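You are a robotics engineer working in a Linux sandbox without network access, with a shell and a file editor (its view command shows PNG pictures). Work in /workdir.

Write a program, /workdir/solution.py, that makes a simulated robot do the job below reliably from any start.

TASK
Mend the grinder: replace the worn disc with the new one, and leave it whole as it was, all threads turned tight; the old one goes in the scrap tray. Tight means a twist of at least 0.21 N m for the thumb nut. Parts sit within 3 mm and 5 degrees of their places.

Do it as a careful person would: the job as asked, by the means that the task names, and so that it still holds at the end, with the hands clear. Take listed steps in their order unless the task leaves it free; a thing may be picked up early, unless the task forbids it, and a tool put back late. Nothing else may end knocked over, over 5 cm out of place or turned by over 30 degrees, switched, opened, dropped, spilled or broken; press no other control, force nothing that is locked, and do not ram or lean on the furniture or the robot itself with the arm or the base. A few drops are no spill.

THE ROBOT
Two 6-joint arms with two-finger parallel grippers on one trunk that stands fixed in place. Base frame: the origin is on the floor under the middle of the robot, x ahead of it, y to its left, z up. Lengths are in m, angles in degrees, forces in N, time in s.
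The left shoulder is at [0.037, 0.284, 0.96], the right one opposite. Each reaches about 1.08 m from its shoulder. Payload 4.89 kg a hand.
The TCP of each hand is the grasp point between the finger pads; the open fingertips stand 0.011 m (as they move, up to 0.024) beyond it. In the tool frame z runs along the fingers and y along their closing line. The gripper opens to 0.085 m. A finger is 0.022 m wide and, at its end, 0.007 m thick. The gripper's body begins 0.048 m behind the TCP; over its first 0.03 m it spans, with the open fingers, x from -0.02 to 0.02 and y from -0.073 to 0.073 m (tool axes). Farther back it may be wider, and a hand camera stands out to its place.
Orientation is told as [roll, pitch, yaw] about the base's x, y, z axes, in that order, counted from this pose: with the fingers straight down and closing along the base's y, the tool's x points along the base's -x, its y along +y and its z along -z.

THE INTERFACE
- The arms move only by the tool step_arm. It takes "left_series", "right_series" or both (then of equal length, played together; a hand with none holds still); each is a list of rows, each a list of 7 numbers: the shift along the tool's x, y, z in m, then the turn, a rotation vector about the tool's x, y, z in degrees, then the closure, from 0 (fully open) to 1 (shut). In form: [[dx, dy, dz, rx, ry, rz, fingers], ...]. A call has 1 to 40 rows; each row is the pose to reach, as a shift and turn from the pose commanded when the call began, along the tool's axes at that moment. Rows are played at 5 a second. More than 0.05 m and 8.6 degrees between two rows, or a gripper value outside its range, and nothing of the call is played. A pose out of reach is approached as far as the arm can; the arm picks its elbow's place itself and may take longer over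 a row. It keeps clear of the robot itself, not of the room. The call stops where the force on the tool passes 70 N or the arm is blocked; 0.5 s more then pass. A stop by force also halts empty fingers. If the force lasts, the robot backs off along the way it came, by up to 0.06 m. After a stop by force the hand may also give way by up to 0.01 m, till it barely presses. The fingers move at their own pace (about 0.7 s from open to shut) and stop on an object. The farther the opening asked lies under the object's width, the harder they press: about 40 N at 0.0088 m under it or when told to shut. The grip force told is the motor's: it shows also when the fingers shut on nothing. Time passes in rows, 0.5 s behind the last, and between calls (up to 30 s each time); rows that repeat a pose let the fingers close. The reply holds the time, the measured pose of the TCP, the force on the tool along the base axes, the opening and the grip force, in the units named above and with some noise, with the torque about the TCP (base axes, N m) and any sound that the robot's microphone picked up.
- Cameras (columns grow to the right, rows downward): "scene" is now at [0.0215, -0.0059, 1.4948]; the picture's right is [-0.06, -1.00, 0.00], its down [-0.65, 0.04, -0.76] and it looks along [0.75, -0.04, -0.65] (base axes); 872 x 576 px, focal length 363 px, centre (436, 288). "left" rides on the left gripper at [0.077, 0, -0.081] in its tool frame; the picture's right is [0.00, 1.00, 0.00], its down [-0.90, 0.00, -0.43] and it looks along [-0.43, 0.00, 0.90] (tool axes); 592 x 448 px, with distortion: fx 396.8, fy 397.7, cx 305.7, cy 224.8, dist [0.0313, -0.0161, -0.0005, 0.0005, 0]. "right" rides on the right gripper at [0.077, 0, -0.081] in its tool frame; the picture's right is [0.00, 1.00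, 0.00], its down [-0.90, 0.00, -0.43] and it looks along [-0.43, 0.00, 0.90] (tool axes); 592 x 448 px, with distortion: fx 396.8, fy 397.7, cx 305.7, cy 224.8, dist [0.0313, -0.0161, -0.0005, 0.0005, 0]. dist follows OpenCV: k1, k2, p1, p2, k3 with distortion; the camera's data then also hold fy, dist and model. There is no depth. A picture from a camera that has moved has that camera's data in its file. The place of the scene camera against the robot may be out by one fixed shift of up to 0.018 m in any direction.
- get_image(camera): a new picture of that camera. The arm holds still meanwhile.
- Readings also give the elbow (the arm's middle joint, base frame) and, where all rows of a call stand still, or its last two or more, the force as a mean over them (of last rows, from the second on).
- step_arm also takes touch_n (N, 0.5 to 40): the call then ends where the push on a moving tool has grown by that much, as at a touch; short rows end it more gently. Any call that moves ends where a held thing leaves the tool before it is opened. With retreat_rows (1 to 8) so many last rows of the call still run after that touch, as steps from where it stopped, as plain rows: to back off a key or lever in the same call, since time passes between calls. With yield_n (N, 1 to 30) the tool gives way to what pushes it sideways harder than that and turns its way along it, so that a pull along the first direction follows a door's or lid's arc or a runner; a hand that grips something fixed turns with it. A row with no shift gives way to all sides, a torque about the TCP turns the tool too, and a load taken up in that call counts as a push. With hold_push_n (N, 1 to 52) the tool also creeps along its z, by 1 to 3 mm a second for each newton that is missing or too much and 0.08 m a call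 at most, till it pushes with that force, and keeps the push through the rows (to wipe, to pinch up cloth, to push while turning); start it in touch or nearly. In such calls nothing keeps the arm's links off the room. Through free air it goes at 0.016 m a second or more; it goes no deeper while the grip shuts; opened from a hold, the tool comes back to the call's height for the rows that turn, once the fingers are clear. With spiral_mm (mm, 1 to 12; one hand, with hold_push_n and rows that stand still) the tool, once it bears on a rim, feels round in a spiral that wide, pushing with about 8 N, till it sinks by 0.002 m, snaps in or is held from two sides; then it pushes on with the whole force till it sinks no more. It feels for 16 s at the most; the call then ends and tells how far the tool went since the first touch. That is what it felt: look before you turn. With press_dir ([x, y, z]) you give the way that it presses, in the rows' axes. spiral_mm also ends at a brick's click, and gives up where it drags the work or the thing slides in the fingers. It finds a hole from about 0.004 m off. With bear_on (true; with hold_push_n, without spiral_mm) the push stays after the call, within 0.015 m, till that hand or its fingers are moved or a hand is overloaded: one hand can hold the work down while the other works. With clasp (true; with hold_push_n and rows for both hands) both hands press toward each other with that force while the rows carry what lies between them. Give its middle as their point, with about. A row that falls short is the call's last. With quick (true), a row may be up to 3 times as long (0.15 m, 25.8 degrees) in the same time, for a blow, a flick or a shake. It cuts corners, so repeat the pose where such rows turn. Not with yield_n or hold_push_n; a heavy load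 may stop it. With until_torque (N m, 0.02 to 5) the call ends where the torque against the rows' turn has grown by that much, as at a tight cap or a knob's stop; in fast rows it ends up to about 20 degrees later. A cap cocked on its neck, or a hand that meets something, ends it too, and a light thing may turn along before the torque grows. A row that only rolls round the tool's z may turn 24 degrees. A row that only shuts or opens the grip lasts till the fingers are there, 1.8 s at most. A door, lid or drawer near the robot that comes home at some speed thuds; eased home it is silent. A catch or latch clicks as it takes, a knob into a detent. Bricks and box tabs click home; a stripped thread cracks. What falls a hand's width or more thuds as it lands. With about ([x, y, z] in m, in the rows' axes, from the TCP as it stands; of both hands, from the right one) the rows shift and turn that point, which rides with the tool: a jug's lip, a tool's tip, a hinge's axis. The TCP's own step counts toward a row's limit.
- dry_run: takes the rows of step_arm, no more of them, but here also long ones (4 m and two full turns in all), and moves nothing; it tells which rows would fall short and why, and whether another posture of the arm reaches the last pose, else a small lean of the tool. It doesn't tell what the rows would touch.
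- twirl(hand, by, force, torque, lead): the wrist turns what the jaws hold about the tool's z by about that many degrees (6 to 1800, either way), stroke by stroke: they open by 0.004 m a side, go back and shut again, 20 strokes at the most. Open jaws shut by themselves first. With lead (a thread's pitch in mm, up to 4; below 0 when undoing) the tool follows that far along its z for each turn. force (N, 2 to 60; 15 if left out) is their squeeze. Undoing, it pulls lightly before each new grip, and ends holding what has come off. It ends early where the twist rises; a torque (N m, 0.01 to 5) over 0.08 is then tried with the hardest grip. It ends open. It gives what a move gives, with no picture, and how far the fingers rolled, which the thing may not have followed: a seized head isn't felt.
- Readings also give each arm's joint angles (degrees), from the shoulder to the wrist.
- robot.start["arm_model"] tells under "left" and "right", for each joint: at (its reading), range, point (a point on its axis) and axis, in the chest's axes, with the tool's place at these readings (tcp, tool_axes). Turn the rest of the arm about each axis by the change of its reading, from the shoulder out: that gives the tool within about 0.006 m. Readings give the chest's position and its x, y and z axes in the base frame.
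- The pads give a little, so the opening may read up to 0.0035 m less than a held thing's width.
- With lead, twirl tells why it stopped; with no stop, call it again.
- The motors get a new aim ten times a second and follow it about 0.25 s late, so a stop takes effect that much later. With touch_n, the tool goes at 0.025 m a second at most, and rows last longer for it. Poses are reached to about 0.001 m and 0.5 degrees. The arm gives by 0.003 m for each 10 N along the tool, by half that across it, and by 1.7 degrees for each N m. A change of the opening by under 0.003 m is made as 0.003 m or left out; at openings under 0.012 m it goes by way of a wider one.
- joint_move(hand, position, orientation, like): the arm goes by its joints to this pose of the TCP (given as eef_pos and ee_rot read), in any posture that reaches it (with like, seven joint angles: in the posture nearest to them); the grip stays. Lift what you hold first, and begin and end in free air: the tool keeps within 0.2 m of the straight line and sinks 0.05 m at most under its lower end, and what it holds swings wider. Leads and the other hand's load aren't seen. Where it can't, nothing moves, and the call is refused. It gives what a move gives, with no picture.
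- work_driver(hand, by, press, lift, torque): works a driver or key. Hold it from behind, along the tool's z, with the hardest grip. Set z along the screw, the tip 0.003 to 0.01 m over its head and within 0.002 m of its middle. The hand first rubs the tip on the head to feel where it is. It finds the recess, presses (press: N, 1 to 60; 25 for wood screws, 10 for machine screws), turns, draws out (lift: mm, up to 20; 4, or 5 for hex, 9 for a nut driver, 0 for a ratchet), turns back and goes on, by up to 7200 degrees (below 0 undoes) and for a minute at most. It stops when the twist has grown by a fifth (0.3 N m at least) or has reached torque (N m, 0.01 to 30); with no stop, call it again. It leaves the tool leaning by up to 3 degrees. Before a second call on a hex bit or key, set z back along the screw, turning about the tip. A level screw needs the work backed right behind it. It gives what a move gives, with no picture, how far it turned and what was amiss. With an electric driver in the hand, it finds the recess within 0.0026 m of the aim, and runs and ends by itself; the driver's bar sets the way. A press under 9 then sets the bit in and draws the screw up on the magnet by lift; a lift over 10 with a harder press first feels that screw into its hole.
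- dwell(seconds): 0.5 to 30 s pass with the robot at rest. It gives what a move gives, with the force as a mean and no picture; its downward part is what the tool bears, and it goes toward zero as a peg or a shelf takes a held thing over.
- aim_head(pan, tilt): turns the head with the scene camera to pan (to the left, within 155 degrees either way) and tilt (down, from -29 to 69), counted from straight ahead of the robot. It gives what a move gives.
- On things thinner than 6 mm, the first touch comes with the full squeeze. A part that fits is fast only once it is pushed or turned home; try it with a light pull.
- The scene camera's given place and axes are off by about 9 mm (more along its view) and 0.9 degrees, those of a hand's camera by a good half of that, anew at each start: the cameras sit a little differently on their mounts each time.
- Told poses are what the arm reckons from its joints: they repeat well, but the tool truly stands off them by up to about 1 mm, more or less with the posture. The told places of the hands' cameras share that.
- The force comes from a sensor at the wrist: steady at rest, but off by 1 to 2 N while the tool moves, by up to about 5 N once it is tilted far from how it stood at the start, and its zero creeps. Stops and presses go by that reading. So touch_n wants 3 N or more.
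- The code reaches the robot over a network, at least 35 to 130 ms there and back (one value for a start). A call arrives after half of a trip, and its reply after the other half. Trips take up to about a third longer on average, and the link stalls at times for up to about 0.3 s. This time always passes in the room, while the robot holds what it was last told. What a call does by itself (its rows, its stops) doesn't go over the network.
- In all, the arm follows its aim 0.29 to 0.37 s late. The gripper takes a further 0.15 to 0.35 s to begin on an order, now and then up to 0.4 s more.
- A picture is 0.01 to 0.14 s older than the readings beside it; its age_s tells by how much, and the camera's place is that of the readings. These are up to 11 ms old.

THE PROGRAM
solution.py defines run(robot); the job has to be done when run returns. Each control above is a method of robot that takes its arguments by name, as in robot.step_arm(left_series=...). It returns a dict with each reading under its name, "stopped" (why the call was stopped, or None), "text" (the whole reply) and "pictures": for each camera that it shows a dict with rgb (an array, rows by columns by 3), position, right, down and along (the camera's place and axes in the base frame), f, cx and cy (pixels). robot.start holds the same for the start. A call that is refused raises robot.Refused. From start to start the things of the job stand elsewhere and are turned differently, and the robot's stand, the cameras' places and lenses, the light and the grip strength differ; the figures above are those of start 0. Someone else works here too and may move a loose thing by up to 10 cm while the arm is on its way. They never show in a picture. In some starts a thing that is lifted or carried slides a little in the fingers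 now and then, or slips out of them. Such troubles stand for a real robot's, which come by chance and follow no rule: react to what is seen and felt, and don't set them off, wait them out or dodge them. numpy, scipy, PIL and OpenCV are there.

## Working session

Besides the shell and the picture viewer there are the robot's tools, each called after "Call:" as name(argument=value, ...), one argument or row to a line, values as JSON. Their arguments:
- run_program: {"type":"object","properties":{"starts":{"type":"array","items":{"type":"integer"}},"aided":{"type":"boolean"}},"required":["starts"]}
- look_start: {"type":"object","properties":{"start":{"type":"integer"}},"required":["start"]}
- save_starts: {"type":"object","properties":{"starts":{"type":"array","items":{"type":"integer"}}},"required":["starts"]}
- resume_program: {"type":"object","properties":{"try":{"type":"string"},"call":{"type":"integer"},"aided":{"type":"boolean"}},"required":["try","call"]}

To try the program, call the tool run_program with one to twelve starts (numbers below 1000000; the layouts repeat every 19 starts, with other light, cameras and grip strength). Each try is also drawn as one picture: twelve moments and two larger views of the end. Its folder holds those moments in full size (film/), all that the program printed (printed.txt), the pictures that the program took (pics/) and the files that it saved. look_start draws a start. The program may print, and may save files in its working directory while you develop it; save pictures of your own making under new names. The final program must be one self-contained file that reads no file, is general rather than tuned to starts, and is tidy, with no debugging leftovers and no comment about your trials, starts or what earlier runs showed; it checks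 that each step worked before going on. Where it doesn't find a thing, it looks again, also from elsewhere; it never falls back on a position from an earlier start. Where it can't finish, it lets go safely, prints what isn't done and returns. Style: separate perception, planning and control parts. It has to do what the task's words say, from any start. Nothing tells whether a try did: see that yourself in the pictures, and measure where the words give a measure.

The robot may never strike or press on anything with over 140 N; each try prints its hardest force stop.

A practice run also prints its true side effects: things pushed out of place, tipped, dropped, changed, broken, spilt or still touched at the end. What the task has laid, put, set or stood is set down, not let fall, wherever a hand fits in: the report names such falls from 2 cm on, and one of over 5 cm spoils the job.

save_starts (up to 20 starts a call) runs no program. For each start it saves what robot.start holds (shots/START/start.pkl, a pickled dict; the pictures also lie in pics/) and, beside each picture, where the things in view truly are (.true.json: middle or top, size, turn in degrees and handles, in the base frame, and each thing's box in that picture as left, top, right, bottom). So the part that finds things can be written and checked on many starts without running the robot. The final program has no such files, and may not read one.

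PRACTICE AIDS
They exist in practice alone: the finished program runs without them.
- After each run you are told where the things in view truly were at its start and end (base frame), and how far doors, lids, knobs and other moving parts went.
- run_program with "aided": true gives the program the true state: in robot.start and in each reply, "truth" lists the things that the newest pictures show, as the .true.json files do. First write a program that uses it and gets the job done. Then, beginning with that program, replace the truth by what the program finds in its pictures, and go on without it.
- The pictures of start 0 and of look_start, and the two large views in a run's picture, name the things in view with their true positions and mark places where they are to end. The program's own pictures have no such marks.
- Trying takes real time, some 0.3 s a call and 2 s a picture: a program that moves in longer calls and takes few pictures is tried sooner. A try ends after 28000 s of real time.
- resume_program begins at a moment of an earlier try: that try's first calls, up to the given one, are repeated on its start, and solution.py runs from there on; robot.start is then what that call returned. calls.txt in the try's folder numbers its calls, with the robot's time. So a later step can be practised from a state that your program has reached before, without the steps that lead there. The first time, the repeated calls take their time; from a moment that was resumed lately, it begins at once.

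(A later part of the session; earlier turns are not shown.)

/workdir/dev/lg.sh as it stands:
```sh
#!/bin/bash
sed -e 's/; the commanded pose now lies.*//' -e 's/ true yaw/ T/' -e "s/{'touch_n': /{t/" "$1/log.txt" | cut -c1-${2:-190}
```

```bash
cd /workdir; f(){ dev/lg.sh runs/027_start$1 160 | grep -v "TRUTH\|twist\|free_hand" | awk -v a=$2 -v b=$3 '$1>=a && $1<=b' | head -$4; echo; }; f 13 395 450 10; dev/lg.sh runs/027_start13 160 | grep -A14 -m1 " screw_on"; f 15 751 950 24
```

```text
 395.0 #207 INJECT thumb nut row 11 of 23 [722.  340.7 784.6]
 396.7 #208   MISHAP in park the thumb nut isn't in the fingers
 406.9 #216 hunt thumb nut
 413.8 #219   detect v62 True score 0.82 thumb nut p[687.1 281.  739.7] yaw -5.1 tilt 0.0 s0.74 0.7s
 421.7 #222   detect v63 True score 0.77 thumb nut p[686.6 280.4 739.9] yaw -5.1 tilt 0.0 s0.67 0.2s
 435.6 #231   askew v64 True thumb nut p[686.4 280.4 740.4] yaw -5.1 tilt 1.5 s0.71 3 1.4s
 440.1 #233   detect v67 True score 0.84 new disc p[784.7 321.5 739.7] yaw -0.1 tilt 0.0 s1.00 0.1s
 440.1 #233 park clamp washer
 440.1 #233 choose clamp washer 
 444.2 #235   detect v68 True score 0.48 clamp washer p[800.  100.1 825.4] yaw -0.1 tilt 0.0 s0.81 0.2s

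 730.0 #356 screw_on
 730.0 #356 choose thumb nut 
 737.5 #359   detect v104 True score 0.78 thumb nut p[686.3 280.6 740.7] yaw -5.1 tilt 1.5 s0.79 0.2s
 737.5 #359   -> left lean 0 yaw -0 goal [799.6 100.  843. ] yaw 85
 743.7 #363   detect v105 True score 0.77 thumb nut p[685.8 280.4 741.2] yaw -5.1 tilt 1.5 s0.81 0.1s
 747.5 #366   held v106 True thumb nut p[686.5 280.5 740.5] yaw -5.1 tilt 2.1 s0.90 | err [-0.7 -0.3  0.5] T -40.0 tilt 180 change [ 0.5  0.2 -0.4] [ 0.6 -1.8  
 749.3 #367 seat [799.6 100.  843. ]
 753.2 #369   held v107 True thumb nut p[800.2  99.6 881.6] yaw 84.9 tilt 0.7 s0.92 | err [ 0.2 -0.3  0.6] T 50.0 tilt 178 change [-0.3  0.   0.3] [0.1 0.5 0. ]
 754.8 #370 lower [799.6 100.  843. ]
 758.3 #371    . left [800.2 100.3 874. ] gap 0.0304 F [0.6, -0.4, 0.2] {t4.0} row 15 (left hand): touch
 758.3 #372   held v108 True thumb nut p[800.3  99.9 847.1] yaw 84.8 tilt 0.1 s0.92 | err [ 0.3 -0.1  1.1] T 50.0 tilt 178 change [ 0. -0. -0.] [ 0.1 -0.1  0. ]
 758.3 #372   -> high 4.1
 775.8 #373    . left [798.7  99.9 873.9] gap 0.03 F [3.1, -1.2, 5.1] {'hold_push_n': 6, 'spiral_mm': 4}  ['the left tool went since the first touch: [-0.0012, 
 775.8 #374   held v109 True thumb nut p[798.8  99.5 847.2] yaw 84.5 tilt 0.1 s0.91 | err [-0.2 -0.5  1.2] T 49.0 tilt 179 change [0.  0.  0.1] [-0.  -0.1  0. ]
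 778.5 #377   held v110 True thumb nut p[798.5  99.6 878.6] yaw 85.0 tilt 0.1 s0.87 | err [-0.4 -0.4  0.6] T 50.0 tilt 179 change [ 0.1  0.  -0.1] [0. 0. 0.] 0.
 751.5 #362 INJECT clamp washer row 11 of 27 [ 802.5 -266.   803.2]
 753.4 #363   MISHAP in seat the clamp washer isn't in the fingers
 753.4 #363   MISHAP in mount the clamp washer isn't in the fingers
 764.9 #371 hunt clamp washer
 772.1 #374   detect v106 False score 0.28 clamp washer p[ 801.8 -312.8  739.8] yaw 0.5 tilt 0.0 s0.35 | err [-27.2  33.2  -7.7] T 145.0 tilt 166 0.8s
 775.9 #376   detect v107 False score 0.32 clamp washer p[ 801.8 -312.8  739.8] yaw 0.5 tilt 0.0 s0.43 | err [-27.2  33.2  -7.7] T 145.0 tilt 166 0.8s
 781.2 #378   detect v108 False score 0.27 clamp washer p[ 801.8 -312.8  739.8] yaw 0.5 tilt 0.0 s0.29 | err [-27.2  33.2  -7.7] T 145.0 tilt 166 0.8s
 781.2 #378   askew v106 False clamp washer p[ 801.8 -312.8  789.8] yaw 0.5 tilt 0.0 s0.39 | err [-27.2  33.2  42.3] T 145.0 tilt 166 3 4.7s
 790.3 #380   detect v109 False score 0.30 clamp washer p[ 651.8 -312.8  739.8] yaw 0.5 tilt 0.0 s0.25 | err [-177.2   33.2   -7.7] T 145.0 tilt 166 0.9s
 794.2 #382   detect v110 False score 0.34 clamp washer p[ 651.8 -312.8  739.8] yaw 0.5 tilt 0.0 s0.43 | err [-177.2   33.2   -7.7] T 145.0 tilt 166 0.9s
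 799.6 #384   detect v111 False score 0.31 clamp washer p[ 651.8 -312.8  739.8] yaw 0.5 tilt 0.0 s0.37 | err [-177.2   33.2   -7.7] T 145.0 tilt 166 0.8s
 799.6 #384   askew v109 True clamp washer p[ 710.9 -292.5  751.3] yaw -7.0 tilt 65.4 s0.86 | err [-114.    54.     1.2] T 145.0 tilt 166 3 4.1s
 809.2 #387   detect v112 True score 0.77 clamp washer p[ 708.8 -284.6  751.8] yaw -7.0 tilt 65.4 s0.78 | err [-116.2   61.9    1.6] T 145.0 tilt 166 0.2s
 811.6 #389   detect v113 True score 0.76 scrap tray p[ 790.4 -296.3  740.1] yaw 7.0 tilt 0.2 s0.83 | err [ 0.5 -0.3  0.1] T -83.0 tilt 0 3.0s
 816.5 #391   detect v114 True score 0.74 worn disc p[ 791.4 -296.   744. ] yaw 0.0 tilt 0.0 s0.96 | err [0.4 0.  0. ] T -85.0 tilt 0 0.1s
 816.5 #391 mount clamp washer
 816.5 #391 choose clamp washer 
 820.7 #394   detect v115 True score 0.79 clamp washer p[ 711.  -300.1  751.6] yaw -7.0 tilt 65.4 s0.78 | err [-113.9   46.4    1.4] T 145.0 tilt 166 0.2s
 824.2 #397   detect v116 True score 0.77 clamp washer p[ 712.9 -317.   751.1] yaw -7.0 tilt 65.4 s0.76 | err [-112.    29.5    0.9] T 145.0 tilt 166 0.2s
 828.0 #400   detect v117 True score 0.78 clamp washer p[ 709.9 -292.1  751.6] yaw -7.0 tilt 65.4 s0.75 | err [-115.    54.4    1.5] T 145.0 tilt 166 0.2s
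 831.8 #403   detect v118 True score 0.78 clamp washer p[ 712.2 -309.5  751.6] yaw -7.0 tilt 65.4 s0.82 | err [-112.8   37.     1.5] T 145.0 tilt 166 0.2s
 831.8 #403   MISHAP in choose the clamp washer can't be made out from close by
 831.8 #403   MISHAP in mount the clamp washer can't be made out from close by
 839.2 #408 mount clamp washer
```

```bash
cd /workdir && ls dev dev/src runs && wc -l dev/src/* && cat dev/mk.sh && cat dev/ed.py
```

```text
dev:
MM.pkl
banked_025.py
core.py
data.py
dbg.py
dims.py
drops.py
e1.py
e10.py
e11.py
e12.py
e2.py
e3.py
e4.py
e5.py
e6.py
e7.py
e8.py
e9.py
ed.py
geo.py
h.py
held.py
inject.py
lg.sh
lib0.py
mis.sh
mk.sh
mont.py
rz.py
seat.py
src
src_025
src_old
x1.py

dev/src:
00_head.py
10_geometry.py
15_robot.py
20_vision.py
25_shapes.py
30_measure.py
40_plan.py
50_arm.py
60_skills.py

runs:
021_start10
021_start11
021_start12
021_start13
021_start14
021_start15
021_start16
021_start17
021_start5
021_start6
021_start8
021_start9
022_start11
022_start12
022_start16
022_start18
022_start19
022_start20
022_start22
022_start23
022_start24
022_start26
022_start6
022_start9
024_start0
024_start1
024_start10
024_start13
024_start14
024_start19
024_start2
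024_start3
024_start4
024_start5
024_start7
024_start8
025_start100
025_start101
025_start102
025_start103
025_start104
025_start105
025_start106
025_start107
025_start108
025_start109
025_start110
025_start111
026_start0
026_start1
026_start11
026_start12
026_start15
026_start16
026_start3
026_start5
026_start6
026_start7
026_start8
026_start9
027_start0
027_start1
027_start10
027_start12
027_start13
027_start15
027_start16
027_start2
027_start4
027_start5
027_start6
027_start9
   11 dev/src/00_head.py
   80 dev/src/10_geometry.py
   17 dev/src/15_robot.py
  424 dev/src/20_vision.py
   52 dev/src/25_shapes.py
  103 dev/src/30_measure.py
  227 dev/src/40_plan.py
  116 dev/src/50_arm.py
  616 dev/src/60_skills.py
 1646 total
#!/bin/bash
cd /workdir; cat dev/src/*.py "$@" > solution.py; python3 -m py_compile solution.py
def sub(f,a,b):
    import glob
    p=glob.glob('/workdir/dev/src/'+f+'*')[0] if not f.endswith('dbg.py') else '/workdir/dev/dbg.py'
    s=open(p).read(); assert s.count(a)==1,(f,s.count(a),a); open(p,'w').write(s.replace(a,b))
```

```bash
cd /workdir && cat dev/src/00_head* dev/src/10_* dev/src/15_* dev/src/20_*
```

```text
"""Mend the lap grinder: strip it, swap the worn disc for the new one, and build it up again."""

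from collections import namedtuple
from functools import cached_property, partial
from itertools import islice, product

import cv2
import numpy as np
from scipy.spatial.transform import Rotation


# ---------------------------------------------------------------------------
# Geometry
# ---------------------------------------------------------------------------

UP = np.array([0.0, 0.0, 1.0])
FINGERS_DOWN = np.diag([-1.0, 1.0, -1.0])


def turn(vector):
    """Rotation matrix of a rotation vector given in degrees."""
    return Rotation.from_rotvec(np.asarray(vector, float), degrees=True).as_matrix()


def turn_vector(matrix):
    return Rotation.from_matrix(matrix).as_rotvec(degrees=True)


def attitude(yaw=0.0, lean=0.0):
    """Tool axes with the fingers down, leaning `lean` degrees toward the heading `yaw`."""
    return turn([0, 0, yaw]) @ turn([0, -lean, 0]) @ FINGERS_DOWN


def heading(vector):
    return float(np.degrees(np.arctan2(vector[1], vector[0])))


def wrap(angle):
    return (angle + 180.0) % 360.0 - 180.0


def norm(vector):
    return float(np.linalg.norm(vector))


class Pose:
    """A position `p` and axes `R`."""

    def __init__(self, p=(0.0, 0.0, 0.0), R=None):
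        self.p = np.array(p, float)
        self.R = np.eye(3) if R is None else np.array(R, float)

    def __mul__(self, other):
        return Pose(self.p + self.R @ other.p, self.R @ other.R)

    def inverse(self):
        return Pose(-self.R.T @ self.p, self.R.T)

    def apply(self, points):
        return np.asarray(points, float) @ self.R.T + self.p

    def shifted(self, shift):
        return Pose(self.p + shift, self.R)

    def raised(self, height):
        return self.shifted(UP * height)

    def at_height(self, z):
        return Pose([self.p[0], self.p[1], z], self.R)

    def nudged(self, step):
        """Shifted by step[:3] (m) and turned by step[3:] (degrees), along its own axes."""
        return self * Pose(step[:3], turn(step[3:]))

    @property
    def yaw(self):
        return heading(self.R[:, 0])

    @property
    def tilt(self):
        return float(np.degrees(np.arccos(np.clip(self.R[2, 2], -1, 1))))


def upright(position, yaw=0.0):
    return Pose(position, turn([0, 0, yaw]))


def spun(angle):
    return upright((0, 0, 0), angle)


# ---------------------------------------------------------------------------
# Measures of the robot
# ---------------------------------------------------------------------------

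MAX_GAP = 0.085
FINGER_HALF_WIDTH = 0.011
HAND_CAMERA = Pose([0.077, 0.0, -0.081], turn([-20.0, -20.04, 88.4]))
SHOULDER = {"left": np.array([0.06, 0.42, 0.96]), "right": np.array([0.06, -0.42, 0.96])}
MOUNT_SPREADS = [0.006] * 3 + [0.6] * 3


def finger_tip(gap):
    """How far the fingertips stand beyond the TCP at this opening."""
    return float(np.interp(gap, [0, 0.02, 0.034, 0.047, 0.06, 0.072, 0.085],
                           [0.0242, 0.0243, 0.0234, 0.0218, 0.0193, 0.016, 0.0113]))


# ---------------------------------------------------------------------------
# Perception: cameras
# ---------------------------------------------------------------------------

def hits_box(starts, end, low, high):
    """Which of the segments from `starts` to `end` pass through the box."""
    way = end - starts
    way = np.where(np.abs(way) < 1e-9, 1e-9, way)
    a, b = (low - starts) / way, (high - starts) / way
    enter = np.maximum(np.minimum(a, b).max(axis=1), 0)
    return enter < np.minimum(np.maximum(a, b).min(axis=1), 1)


def hits_cylinder(starts, end, x, y, radius, low, high):
    """Which of the segments from `starts` to `end` pass through the upright cylinder."""
    way = end - starts
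    rise = np.where(np.abs(way[:, 2]) < 1e-9, 1e-9, way[:, 2])
    a, b = (low - starts[:, 2]) / rise, (high - starts[:, 2]) / rise
    first, last = np.maximum(np.minimum(a, b), 0), np.minimum(np.maximum(a, b), 1)
    offset, flat = starts[:, :2] - [x, y], way[:, :2]
    nearest = -(offset * flat).sum(axis=1) / ((flat ** 2).sum(axis=1) + 1e-12)
    nearest = np.minimum(np.maximum(nearest, first), last)
    return (first < last) & (np.linalg.norm(offset + flat * nearest[:, None], axis=1) < radius)


class Mount:
    """How a camera truly sits against its told pose."""

    def __init__(self):
        self.error = Pose()
        self.known = False


class View:
    """One picture, the camera that took it and, for a hand camera, the hand."""

    DIRECTIONS = 8

    def __init__(self, picture, mount, tool=None, gap=None):
        self.rgb = np.ascontiguousarray(picture["rgb"])
        self.height, self.width = self.rgb.shape[:2]
        axes = np.column_stack([picture["right"], picture["down"], picture["along"]])
        self.told = Pose(picture["position"], Rotation.from_matrix(axes).as_matrix())
        if tool is not None:
            tool = Pose(tool.p, self.told.R @ HAND_CAMERA.R.T)
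            self.told = tool * HAND_CAMERA
        self.focal = np.array([picture["f"], picture.get("fy", picture["f"])], float)
        self.centre = np.array([picture["cx"], picture["cy"]], float)
        self.dist = np.array(picture.get("dist", np.zeros(5)), float)
        self.mount, self.tool, self.gap = mount, tool, gap
        scaled = self.rgb.astype(np.float32) / 255
        self.lab = cv2.GaussianBlur(cv2.cvtColor(scaled, cv2.COLOR_RGB2Lab), (0, 0), 0.7)

    @property
    def camera(self):
        return self.told * self.mount.error

    def project(self, points):
        camera = self.camera
        local = (np.asarray(points) - camera.p) @ camera.R
        depth = np.maximum(local[..., 2], 1e-3)
        x, y = np.clip(local[..., 0] / depth, -2, 2), np.clip(local[..., 1] / depth, -2, 2)
        k1, k2, p1, p2, k3 = self.dist
        r2 = x * x + y * y
        gain = 1 + r2 * (k1 + r2 * (k2 + r2 * k3))
        u = x * gain + 2 * p1 * x * y + p2 * (r2 + 2 * x * x)
        v = y * gain + 2 * p2 * x * y + p1 * (r2 + 2 * y * y)
        return np.stack([u, v], axis=-1) * self.focal + self.centre

    def pixel_size(self, point):
        return norm(point - self.camera.p) / self.focal[0]

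    def inside(self, pixels, margin=3):
        u, v = pixels[..., 0], pixels[..., 1]
        return (u > margin) & (v > margin) & (u < self.width - 1 - margin) & (v < self.height - 1 - margin)

    def cells(self, pixels):
        """Row and column indices of pixels."""
        return (np.clip(pixels[..., 1] + 0.5, 0, self.height - 1).astype(int),
                np.clip(pixels[..., 0] + 0.5, 0, self.width - 1).astype(int))

    def sample(self, image, pixels):
        """Values of `image` at an array of pixels with at least two dimensions."""
        pixels = pixels.astype(np.float32)
        return cv2.remap(image, pixels[..., 0], pixels[..., 1], cv2.INTER_LINEAR,
                         borderMode=cv2.BORDER_REPLICATE)

    def behind_fingers(self, points):
        hidden = np.zeros(len(points), bool)
        if self.tool is None:
            return hidden
        back = self.tool.inverse()
        points, eye = back.apply(points), back.apply(self.camera.p)
        slack = 0.001 if self.mount.known else 0.006
        inner, tip = self.gap / 2, finger_tip(self.gap)
        boxes = [((-0.011, inner + 0.001, -0.1), (0.011, inner + 0.008, tip)),
                 ((-0.008, inner + 0.001, -0.1), (0.008, inner + 0.017, tip - 0.004)),
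                 ((-0.018, max(inner - 0.01, 0), -0.1), (0.018, 0.075, tip - 0.04))]
        for low, high in boxes:
            for mirror in ([1, 1, 1], [1, -1, 1]):
                hidden |= hits_box(points * mirror, eye * mirror,
                                   np.array(low) - slack, np.array(high) + slack)
        return hidden

    @cached_property
    def unhidden(self):
        """The pixels that show the room rather than the fingers."""
        rows, columns = np.mgrid[2:self.height:4, 2:self.width:4]
        flat = (np.column_stack([columns.ravel(), rows.ravel()]) - self.centre) / self.focal
        far = self.camera.apply(np.column_stack([flat, np.ones(len(flat))]))
        hidden = self.behind_fingers(far).reshape(rows.shape).astype(np.uint8)
        return cv2.resize(hidden, (self.width, self.height), interpolation=cv2.INTER_NEAREST) == 0

    def tint(self, hue):
        """A map from 0 to 1 of how plainly each pixel has this hue."""
        a, b = self.lab[..., 1], self.lab[..., 2]
        along = a * np.cos(np.radians(hue)) + b * np.sin(np.radians(hue))
        aside = b * np.cos(np.radians(hue)) - a * np.sin(np.radians(hue))
        return np.clip((along - np.abs(aside) - 7) / 7, 0, 1)

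    @cached_property
    def contrast(self):
        """For each edge direction, a map from 0 to 1 of how plain an edge is."""
        smooth = cv2.GaussianBlur(self.lab, (0, 0), 0.8)
        du = cv2.Sobel(smooth, cv2.CV_32F, 1, 0, scale=1 / 8)
        dv = cv2.Sobel(smooth, cv2.CV_32F, 0, 1, scale=1 / 8)
        whole = np.sqrt((du * du + dv * dv).sum(axis=2))
        maps = []
        for angle in np.arange(self.DIRECTIONS) * np.pi / self.DIRECTIONS:
            slope = du * np.float32(np.cos(angle)) + dv * np.float32(np.sin(angle))
            across = np.linalg.norm(slope, axis=2)
            maps.append((across / (whole + 1e-3)) ** 4 * across / (across + 1.5))
        return np.array(maps)

    def lenient_contrast(self, slack):
        """The same maps, in which an edge still counts about `slack` pixels away."""
        disc = cv2.getStructuringElement(cv2.MORPH_ELLIPSE, (2 * round(0.7 * slack) + 1,) * 2)
        return np.array([cv2.GaussianBlur(cv2.dilate(layer, disc), (0, 0), 0.5 * slack) for layer in self.contrast])


# ---------------------------------------------------------------------------
# Perception: edge models, and how they are found and fitted in pictures
# ---------------------------------------------------------------------------

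NEAR, FAR = 1, -1
LEAST_SCORE, LEAST_SHARE = 0.25, 0.35
LEAST_SUPPORT, FAIR_SUPPORT, GOOD_SUPPORT = 0.55, 0.68, 0.9

Paint = namedtuple("Paint", "hue points wanted", defaults=(True,))


class Edges:
    """Points along edges of a part with their tangents; where `facing` is given,
    a point shows only from that side."""

    def __init__(self, points, tangents, facing=None):
        self.points, self.tangents = points, tangents
        self.facing = np.zeros_like(points) if facing is None else facing


def rim(radius, z, half=0, x=0.0):
    """A circular edge: all of it, or its NEAR or FAR half."""
    angles = np.linspace(0, 2 * np.pi, int(np.clip(radius * 3000, 32, 120)), endpoint=False)
    out = np.column_stack([np.cos(angles), np.sin(angles), 0 * angles])
    return Edges(out * radius + [x, 0, z], np.cross(UP, out), out * half)


def square(side, z, half=0, x=0.0):
    """A square edge without its corners."""
    along = np.linspace(-0.38, 0.38, int(np.clip(side * 400, 6, 20)))[:, None] * side
    outs = np.array([(1, 0, 0), (0, 1, 0), (-1, 0, 0), (0, -1, 0)], float)
    points = [out * side / 2 + along * np.cross(UP, out) + [x, 0, z] for out in outs]
    outs = np.repeat(outs, len(along), axis=0)
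    return Edges(np.vstack(points), np.cross(UP, outs), outs * half)


class Shape:
    """Model of a thing. `solids` are cylinders (x, y, radius, low, high) that hide what is behind;
    `blocks` are rounded boxes (x, y, half length, half width, radius, top) to keep clear of;
    `paint` is a hue with points that show it, or must not; `period` is the turn after which the thing
    looks the same (0: round); `pieces` are simpler shapes to search for in its stead, one by one."""

    def __init__(self, edges, solids=(), blocks=(), paint=None, period=0, pieces=()):
        self.points = np.vstack([edge.points for edge in edges])
        self.tangents = np.vstack([edge.tangents for edge in edges])
        self.facing = np.vstack([edge.facing for edge in edges])
        self.solids, self.blocks, self.paint = solids, blocks, paint
        self.period, self.pieces = period, pieces


class Body:
    """A shape at a pose; a `lost` body is known to be only somewhere near it."""

    def __init__(self, shape, pose, name=""):
        self.shape, self.pose, self.name = shape, pose, name
        self.support, self.lost = 0.0, False

    def hides(self, points, eye):
        back = self.pose.inverse()
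        points, eye = back.apply(points), back.apply(eye)
        hidden = np.zeros(len(points), bool)
        for solid in self.shape.solids:
            hidden |= hits_cylinder(points, eye, *solid)
        return hidden

    def outline(self, view, others=()):
        """The edge points that show in the view (part's frame), their pixels and normals."""
        shape, eye = self.shape, view.camera.p
        points = self.pose.apply(shape.points)
        pixels = view.project(points)
        sight = eye - points
        sight /= np.linalg.norm(sight, axis=1, keepdims=True)
        facing = shape.facing @ self.pose.R.T
        shows = view.inside(pixels) & ~view.behind_fingers(points)
        shows &= ~facing.any(axis=1) | ((facing * sight).sum(axis=1) > 0.05)
        for body in (self, *others):
            shows &= ~body.hides(points + sight * 0.002, eye)
        along = view.project(points + shape.tangents @ self.pose.R.T * 1e-4) - pixels
        along /= np.linalg.norm(along, axis=1, keepdims=True) + 1e-12
        return shape.points[shows], pixels[shows], along[shows, ::-1] * [1, -1]


def batches(axes, places):
    """Many poses (places with their own axes, or with the same for all) in portions, the axes transposed."""
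    across = np.broadcast_to(np.swapaxes(axes, -1, -2), (len(places), 3, 3))
    for first in range(0, len(places), 1500):
        yield across[first:first + 1500], places[first:first + 1500, None]


def edge_scores(view, contrast, shape, axes, places, most=90):
    """How plainly the shape's edges show in the view, for each of many poses."""
    keep = np.linspace(0, len(shape.points) - 1, min(len(shape.points), most)).astype(int)
    scores = []
    for across, some in batches(axes, places):
        offsets, tangents, facing = (a[keep] @ across for a in (shape.points, shape.tangents, shape.facing))
        points = offsets + some
        pixels = view.project(points)
        along = view.project(points + tangents * 1e-4) - pixels
        angles = np.arctan2(-along[..., 0], along[..., 1])
        layers = np.round(angles / np.pi * View.DIRECTIONS).astype(int) % View.DIRECTIONS
        rows, columns = view.cells(pixels)
        due = (facing * (view.camera.p - points)).sum(axis=2) >= 0
        shown = due & view.inside(pixels) & view.unhidden[rows, columns]
        plain = (contrast[layers, rows, columns] * shown).sum(axis=1)
        scores.append(plain / np.maximum(shown.sum(axis=1), 0.7 * due.sum(axis=1)))
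    return np.concatenate(scores)


def well_painted(views, shape, axes, places):
    """At which of many poses the shape would have the right colour."""
    if shape.paint is None or not len(places):
        return np.ones(len(places), bool)
    hue, points, wanted = shape.paint
    total = np.zeros(len(places))
    for view in views:
        right, shares = view.tint(hue) if wanted else 1 - view.tint(hue), []
        for across, some in batches(axes, places):
            pixels = view.project(points @ across + some)
            cells = view.cells(pixels)
            shown = view.inside(pixels) & view.unhidden[cells]
            shares.append((right[cells] * shown).sum(axis=1) / np.maximum(shown.sum(axis=1), len(points) / 2))
        total += np.concatenate(shares) / len(views)
    return total > max(LEAST_SHARE, total.max() - 0.35)


def search(view, body, span, rises=(0.0,), allowed=None):
    """Slide and turn the body over a level grid to where it shows best; returns that score."""
    shape, start = body.shape, body.pose
    if shape.pieces:
        first, second = (Body(piece, start) for piece in shape.pieces)
        score = search(view, first, span, rises, allowed)
        second.pose = first.pose
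        score = min(score, search(view, second, 0.002))
        body.pose = second.pose
        return score
    step = 1.5 * view.pixel_size(start.p)
    ticks = np.arange(-np.ceil(span / step), np.ceil(span / step) + 1) * step
    places = start.p + np.stack(np.meshgrid(ticks, ticks, rises), axis=-1).reshape(-1, 3)
    places = places[view.inside(view.project(places), margin=-20)]
    if allowed is not None:
        places = places[allowed(places)]
    places = places[well_painted([view], shape, start.R, places)]
    if not len(places):
        return 0.0
    notch = np.degrees(step / np.linalg.norm(shape.points[:, :2], axis=1).max()) * 1.5
    best = 0.0
    for angle in np.arange(-shape.period / 2, shape.period / 2, notch) if shape.period else [0.0]:
        axes = start.R @ turn([0, 0, angle])
        scores = edge_scores(view, view.contrast, shape, axes, places)
        if scores.max() > best:
            best, body.pose = float(scores.max()), Pose(places[scores.argmax()], axes)
    return best


def sift(views, shape, start, spans, steepest=45.0):
    """The poses, level or tilted and within `spans` of `start`, at which a round shape shows best in all views.
    Scattered poses are scored leniently; the best are varied and scored more strictly, round by round."""
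    chance = np.random.default_rng(0)
    middle = UP * shape.points[:, 2].mean()
    per_metre = np.degrees(1 / np.linalg.norm(shape.points - middle, axis=1).mean())
    ranges, units = np.r_[spans, steepest, steepest], np.array([1, 1, 1, per_metre, per_metre])
    trials = chance.uniform(-ranges, ranges, (int(np.prod(1 + ranges / units / 0.0045)) + 5000, 5))
    for slack, survivors in ((0.004, 1000), (0.0025, 300), (0.0015, 100), (0.001, 40)):
        axes = turn(np.pad(trials[:, 3:], ((0, 0), (0, 1)))) @ spun(start.yaw).R
        places = start.p + middle + trials[:, :3] - axes @ middle
        fine = well_painted(views, shape, axes, places)
        if not fine.any():
            return []
        axes, places = axes[fine], places[fine]
        scores = sum(edge_scores(view, view.lenient_contrast(slack / view.pixel_size(start.p)), shape,
                                 axes, places, most=round(0.15 / slack)) for view in views)
        best = np.argsort(-scores)[:survivors]
        trials = np.repeat(trials[fine][best], 20, axis=0)
        trials += chance.normal(0, 0.5 * slack * units, trials.shape)
    return [Pose(places[index], axes[index]) for index in best[::5]]


class Matches:
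    """The picture's edges that lie within `reach` pixels of a body's outline.
    Pixels finer than the models count as that coarse."""

    FINEST = 0.00033

    def __init__(self, view, body, others, reach):
        self.view, self.body = view, body
        self.local, pixels, self.normals = body.outline(view, [b for b in others if b is not body])
        self.scale = max(1.0, self.FINEST / view.pixel_size(body.pose.apply(body.shape.points.mean(axis=0))))
        if not len(pixels):
            self.targets, self.weights = pixels, np.zeros(0)
            return
        reach = round(2 * reach * self.scale) / 2
        ticks = np.arange(-reach - 1, reach + 1.01, 0.5)
        line = pixels[:, None] + self.normals[:, None] * ticks[:, None]
        aside = self.normals[:, None, ::-1] * [1, -1]
        profile = sum(view.sample(view.lab, line + aside * k) for k in (-1, 0, 1)) / 3
        slope = np.linalg.norm(profile[:, 2:] - profile[:, :-2], axis=2)
        left, middle, right = slope[:, :-2], slope[:, 1:-1], slope[:, 2:]
        ticks = ticks[2:-2]
        plain = middle / (middle + 4) * ((middle >= left) & (middle >= right) & (middle > 0.8))
        best = (plain * np.exp(-0.5 * (ticks / reach) ** 2)).argmax(axis=1)
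        left, middle, right, plain = (a[np.arange(len(best)), best] for a in (left, middle, right, plain))
        fine = np.clip(0.25 * (right - left) / (2 * middle - left - right + 1e-6), -0.25, 0.25)
        self.targets = pixels + self.normals * (ticks[best] + fine)[:, None]
        self.weights = plain

    def errors(self):
        pixels = self.view.project(self.body.pose.apply(self.local))
        return ((pixels - self.targets) * self.normals).sum(axis=1) / self.scale


class Unknown:
    """A pose (an attribute of `owner`) that a fit may change, with how far it is
    expected to be off along (m) and about (degrees) its own axes; 0 holds an axis."""

    def __init__(self, owner, spreads, attribute="pose"):
        self.owner, self.attribute = owner, attribute
        self.start = getattr(owner, attribute)
        self.spreads = np.array(spreads, float)
        self.free = np.flatnonzero(self.spreads)

    def set(self, values):
        step = np.zeros(6)
        step[self.free] = values * self.spreads[self.free]
        setattr(self.owner, self.attribute, self.start.nudged(step))


def fit(views, bodies, unknowns, others=(), reaches=(4, 3, 2, 1.5, 1.5)):
    """Adjust the unknowns till the bodies' edges lie on those of the pictures.
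    Leaves in each body the share of its outline that found an edge."""
    splits = np.cumsum([len(unknown.free) for unknown in unknowns])
    values = np.zeros(splits[-1])

    def errors(trial):
        for unknown, part in zip(unknowns, np.split(trial, splits[:-1])):
            unknown.set(part)
        return np.concatenate([match.errors() for match in matches])

    for reach in reaches:
        matches = [Matches(view, body, [*bodies, *others], reach) for view in views for body in bodies]
        plain = np.concatenate([match.weights for match in matches])
        base = errors(values)
        slopes = np.column_stack([(errors(values + step) - base) / 1e-3
                                  for step in np.eye(len(values)) * 1e-3])
        change = np.zeros(len(values))
        for _ in range(6):
            weights = plain / (1 + ((base + slopes @ change) / (0.35 * reach)) ** 2) ** 2
            weighted = slopes.T * weights
            change = -np.linalg.solve(weighted @ slopes + np.eye(len(values)), weighted @ base + values)
        values = values + change
        errors(values)
    for body in bodies:
        found = np.concatenate([(match.weights > 0.2) & (np.abs(match.errors()) < 1.0)
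                                for match in matches if match.body is body])
        body.support = found.sum() / max(len(found), 24)


def best_fit(views, body, starts, spreads, others=(), reaches=(3, 2, 1.5, 1.5)):
    """Fit a body from one start after the other till it fits well, and keep the best fit."""
    best = None
    for body.pose in starts:
        fit(views, [body], [Unknown(body, spreads)], others, reaches)
        if best is None or body.support > best[0] + 0.03:
            best = body.support, body.pose
        if best[0] > GOOD_SUPPORT:
            break
    body.support, body.pose = best


def around(pose):
    """The pose, and four others a chamfer's width beside it."""
    return [pose.shifted([x / 1000, y / 1000, 0]) for x, y in ((0, 0), (1, 0), (-1, 0), (0, 1), (0, -1))]


def detect(view, body, span, others=(), rises=(0.0,), allowed=None, rise_spread=0.0007):
    """Look for a body within `span` of its pose, which stays as it was if the body isn't found."""
    before, body.support = body.pose, 0.0
    if search(view, body, span, rises, allowed) > LEAST_SCORE:
        spreads = [0.005, 0.005, rise_spread, *((0.5, 1, 5) if body.shape.period else (0, 0, 0))]
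        best_fit([view], body, around(body.pose), spreads, others)
    if body.support < LEAST_SUPPORT:
        body.pose = before
    return body.support >= LEAST_SUPPORT
```

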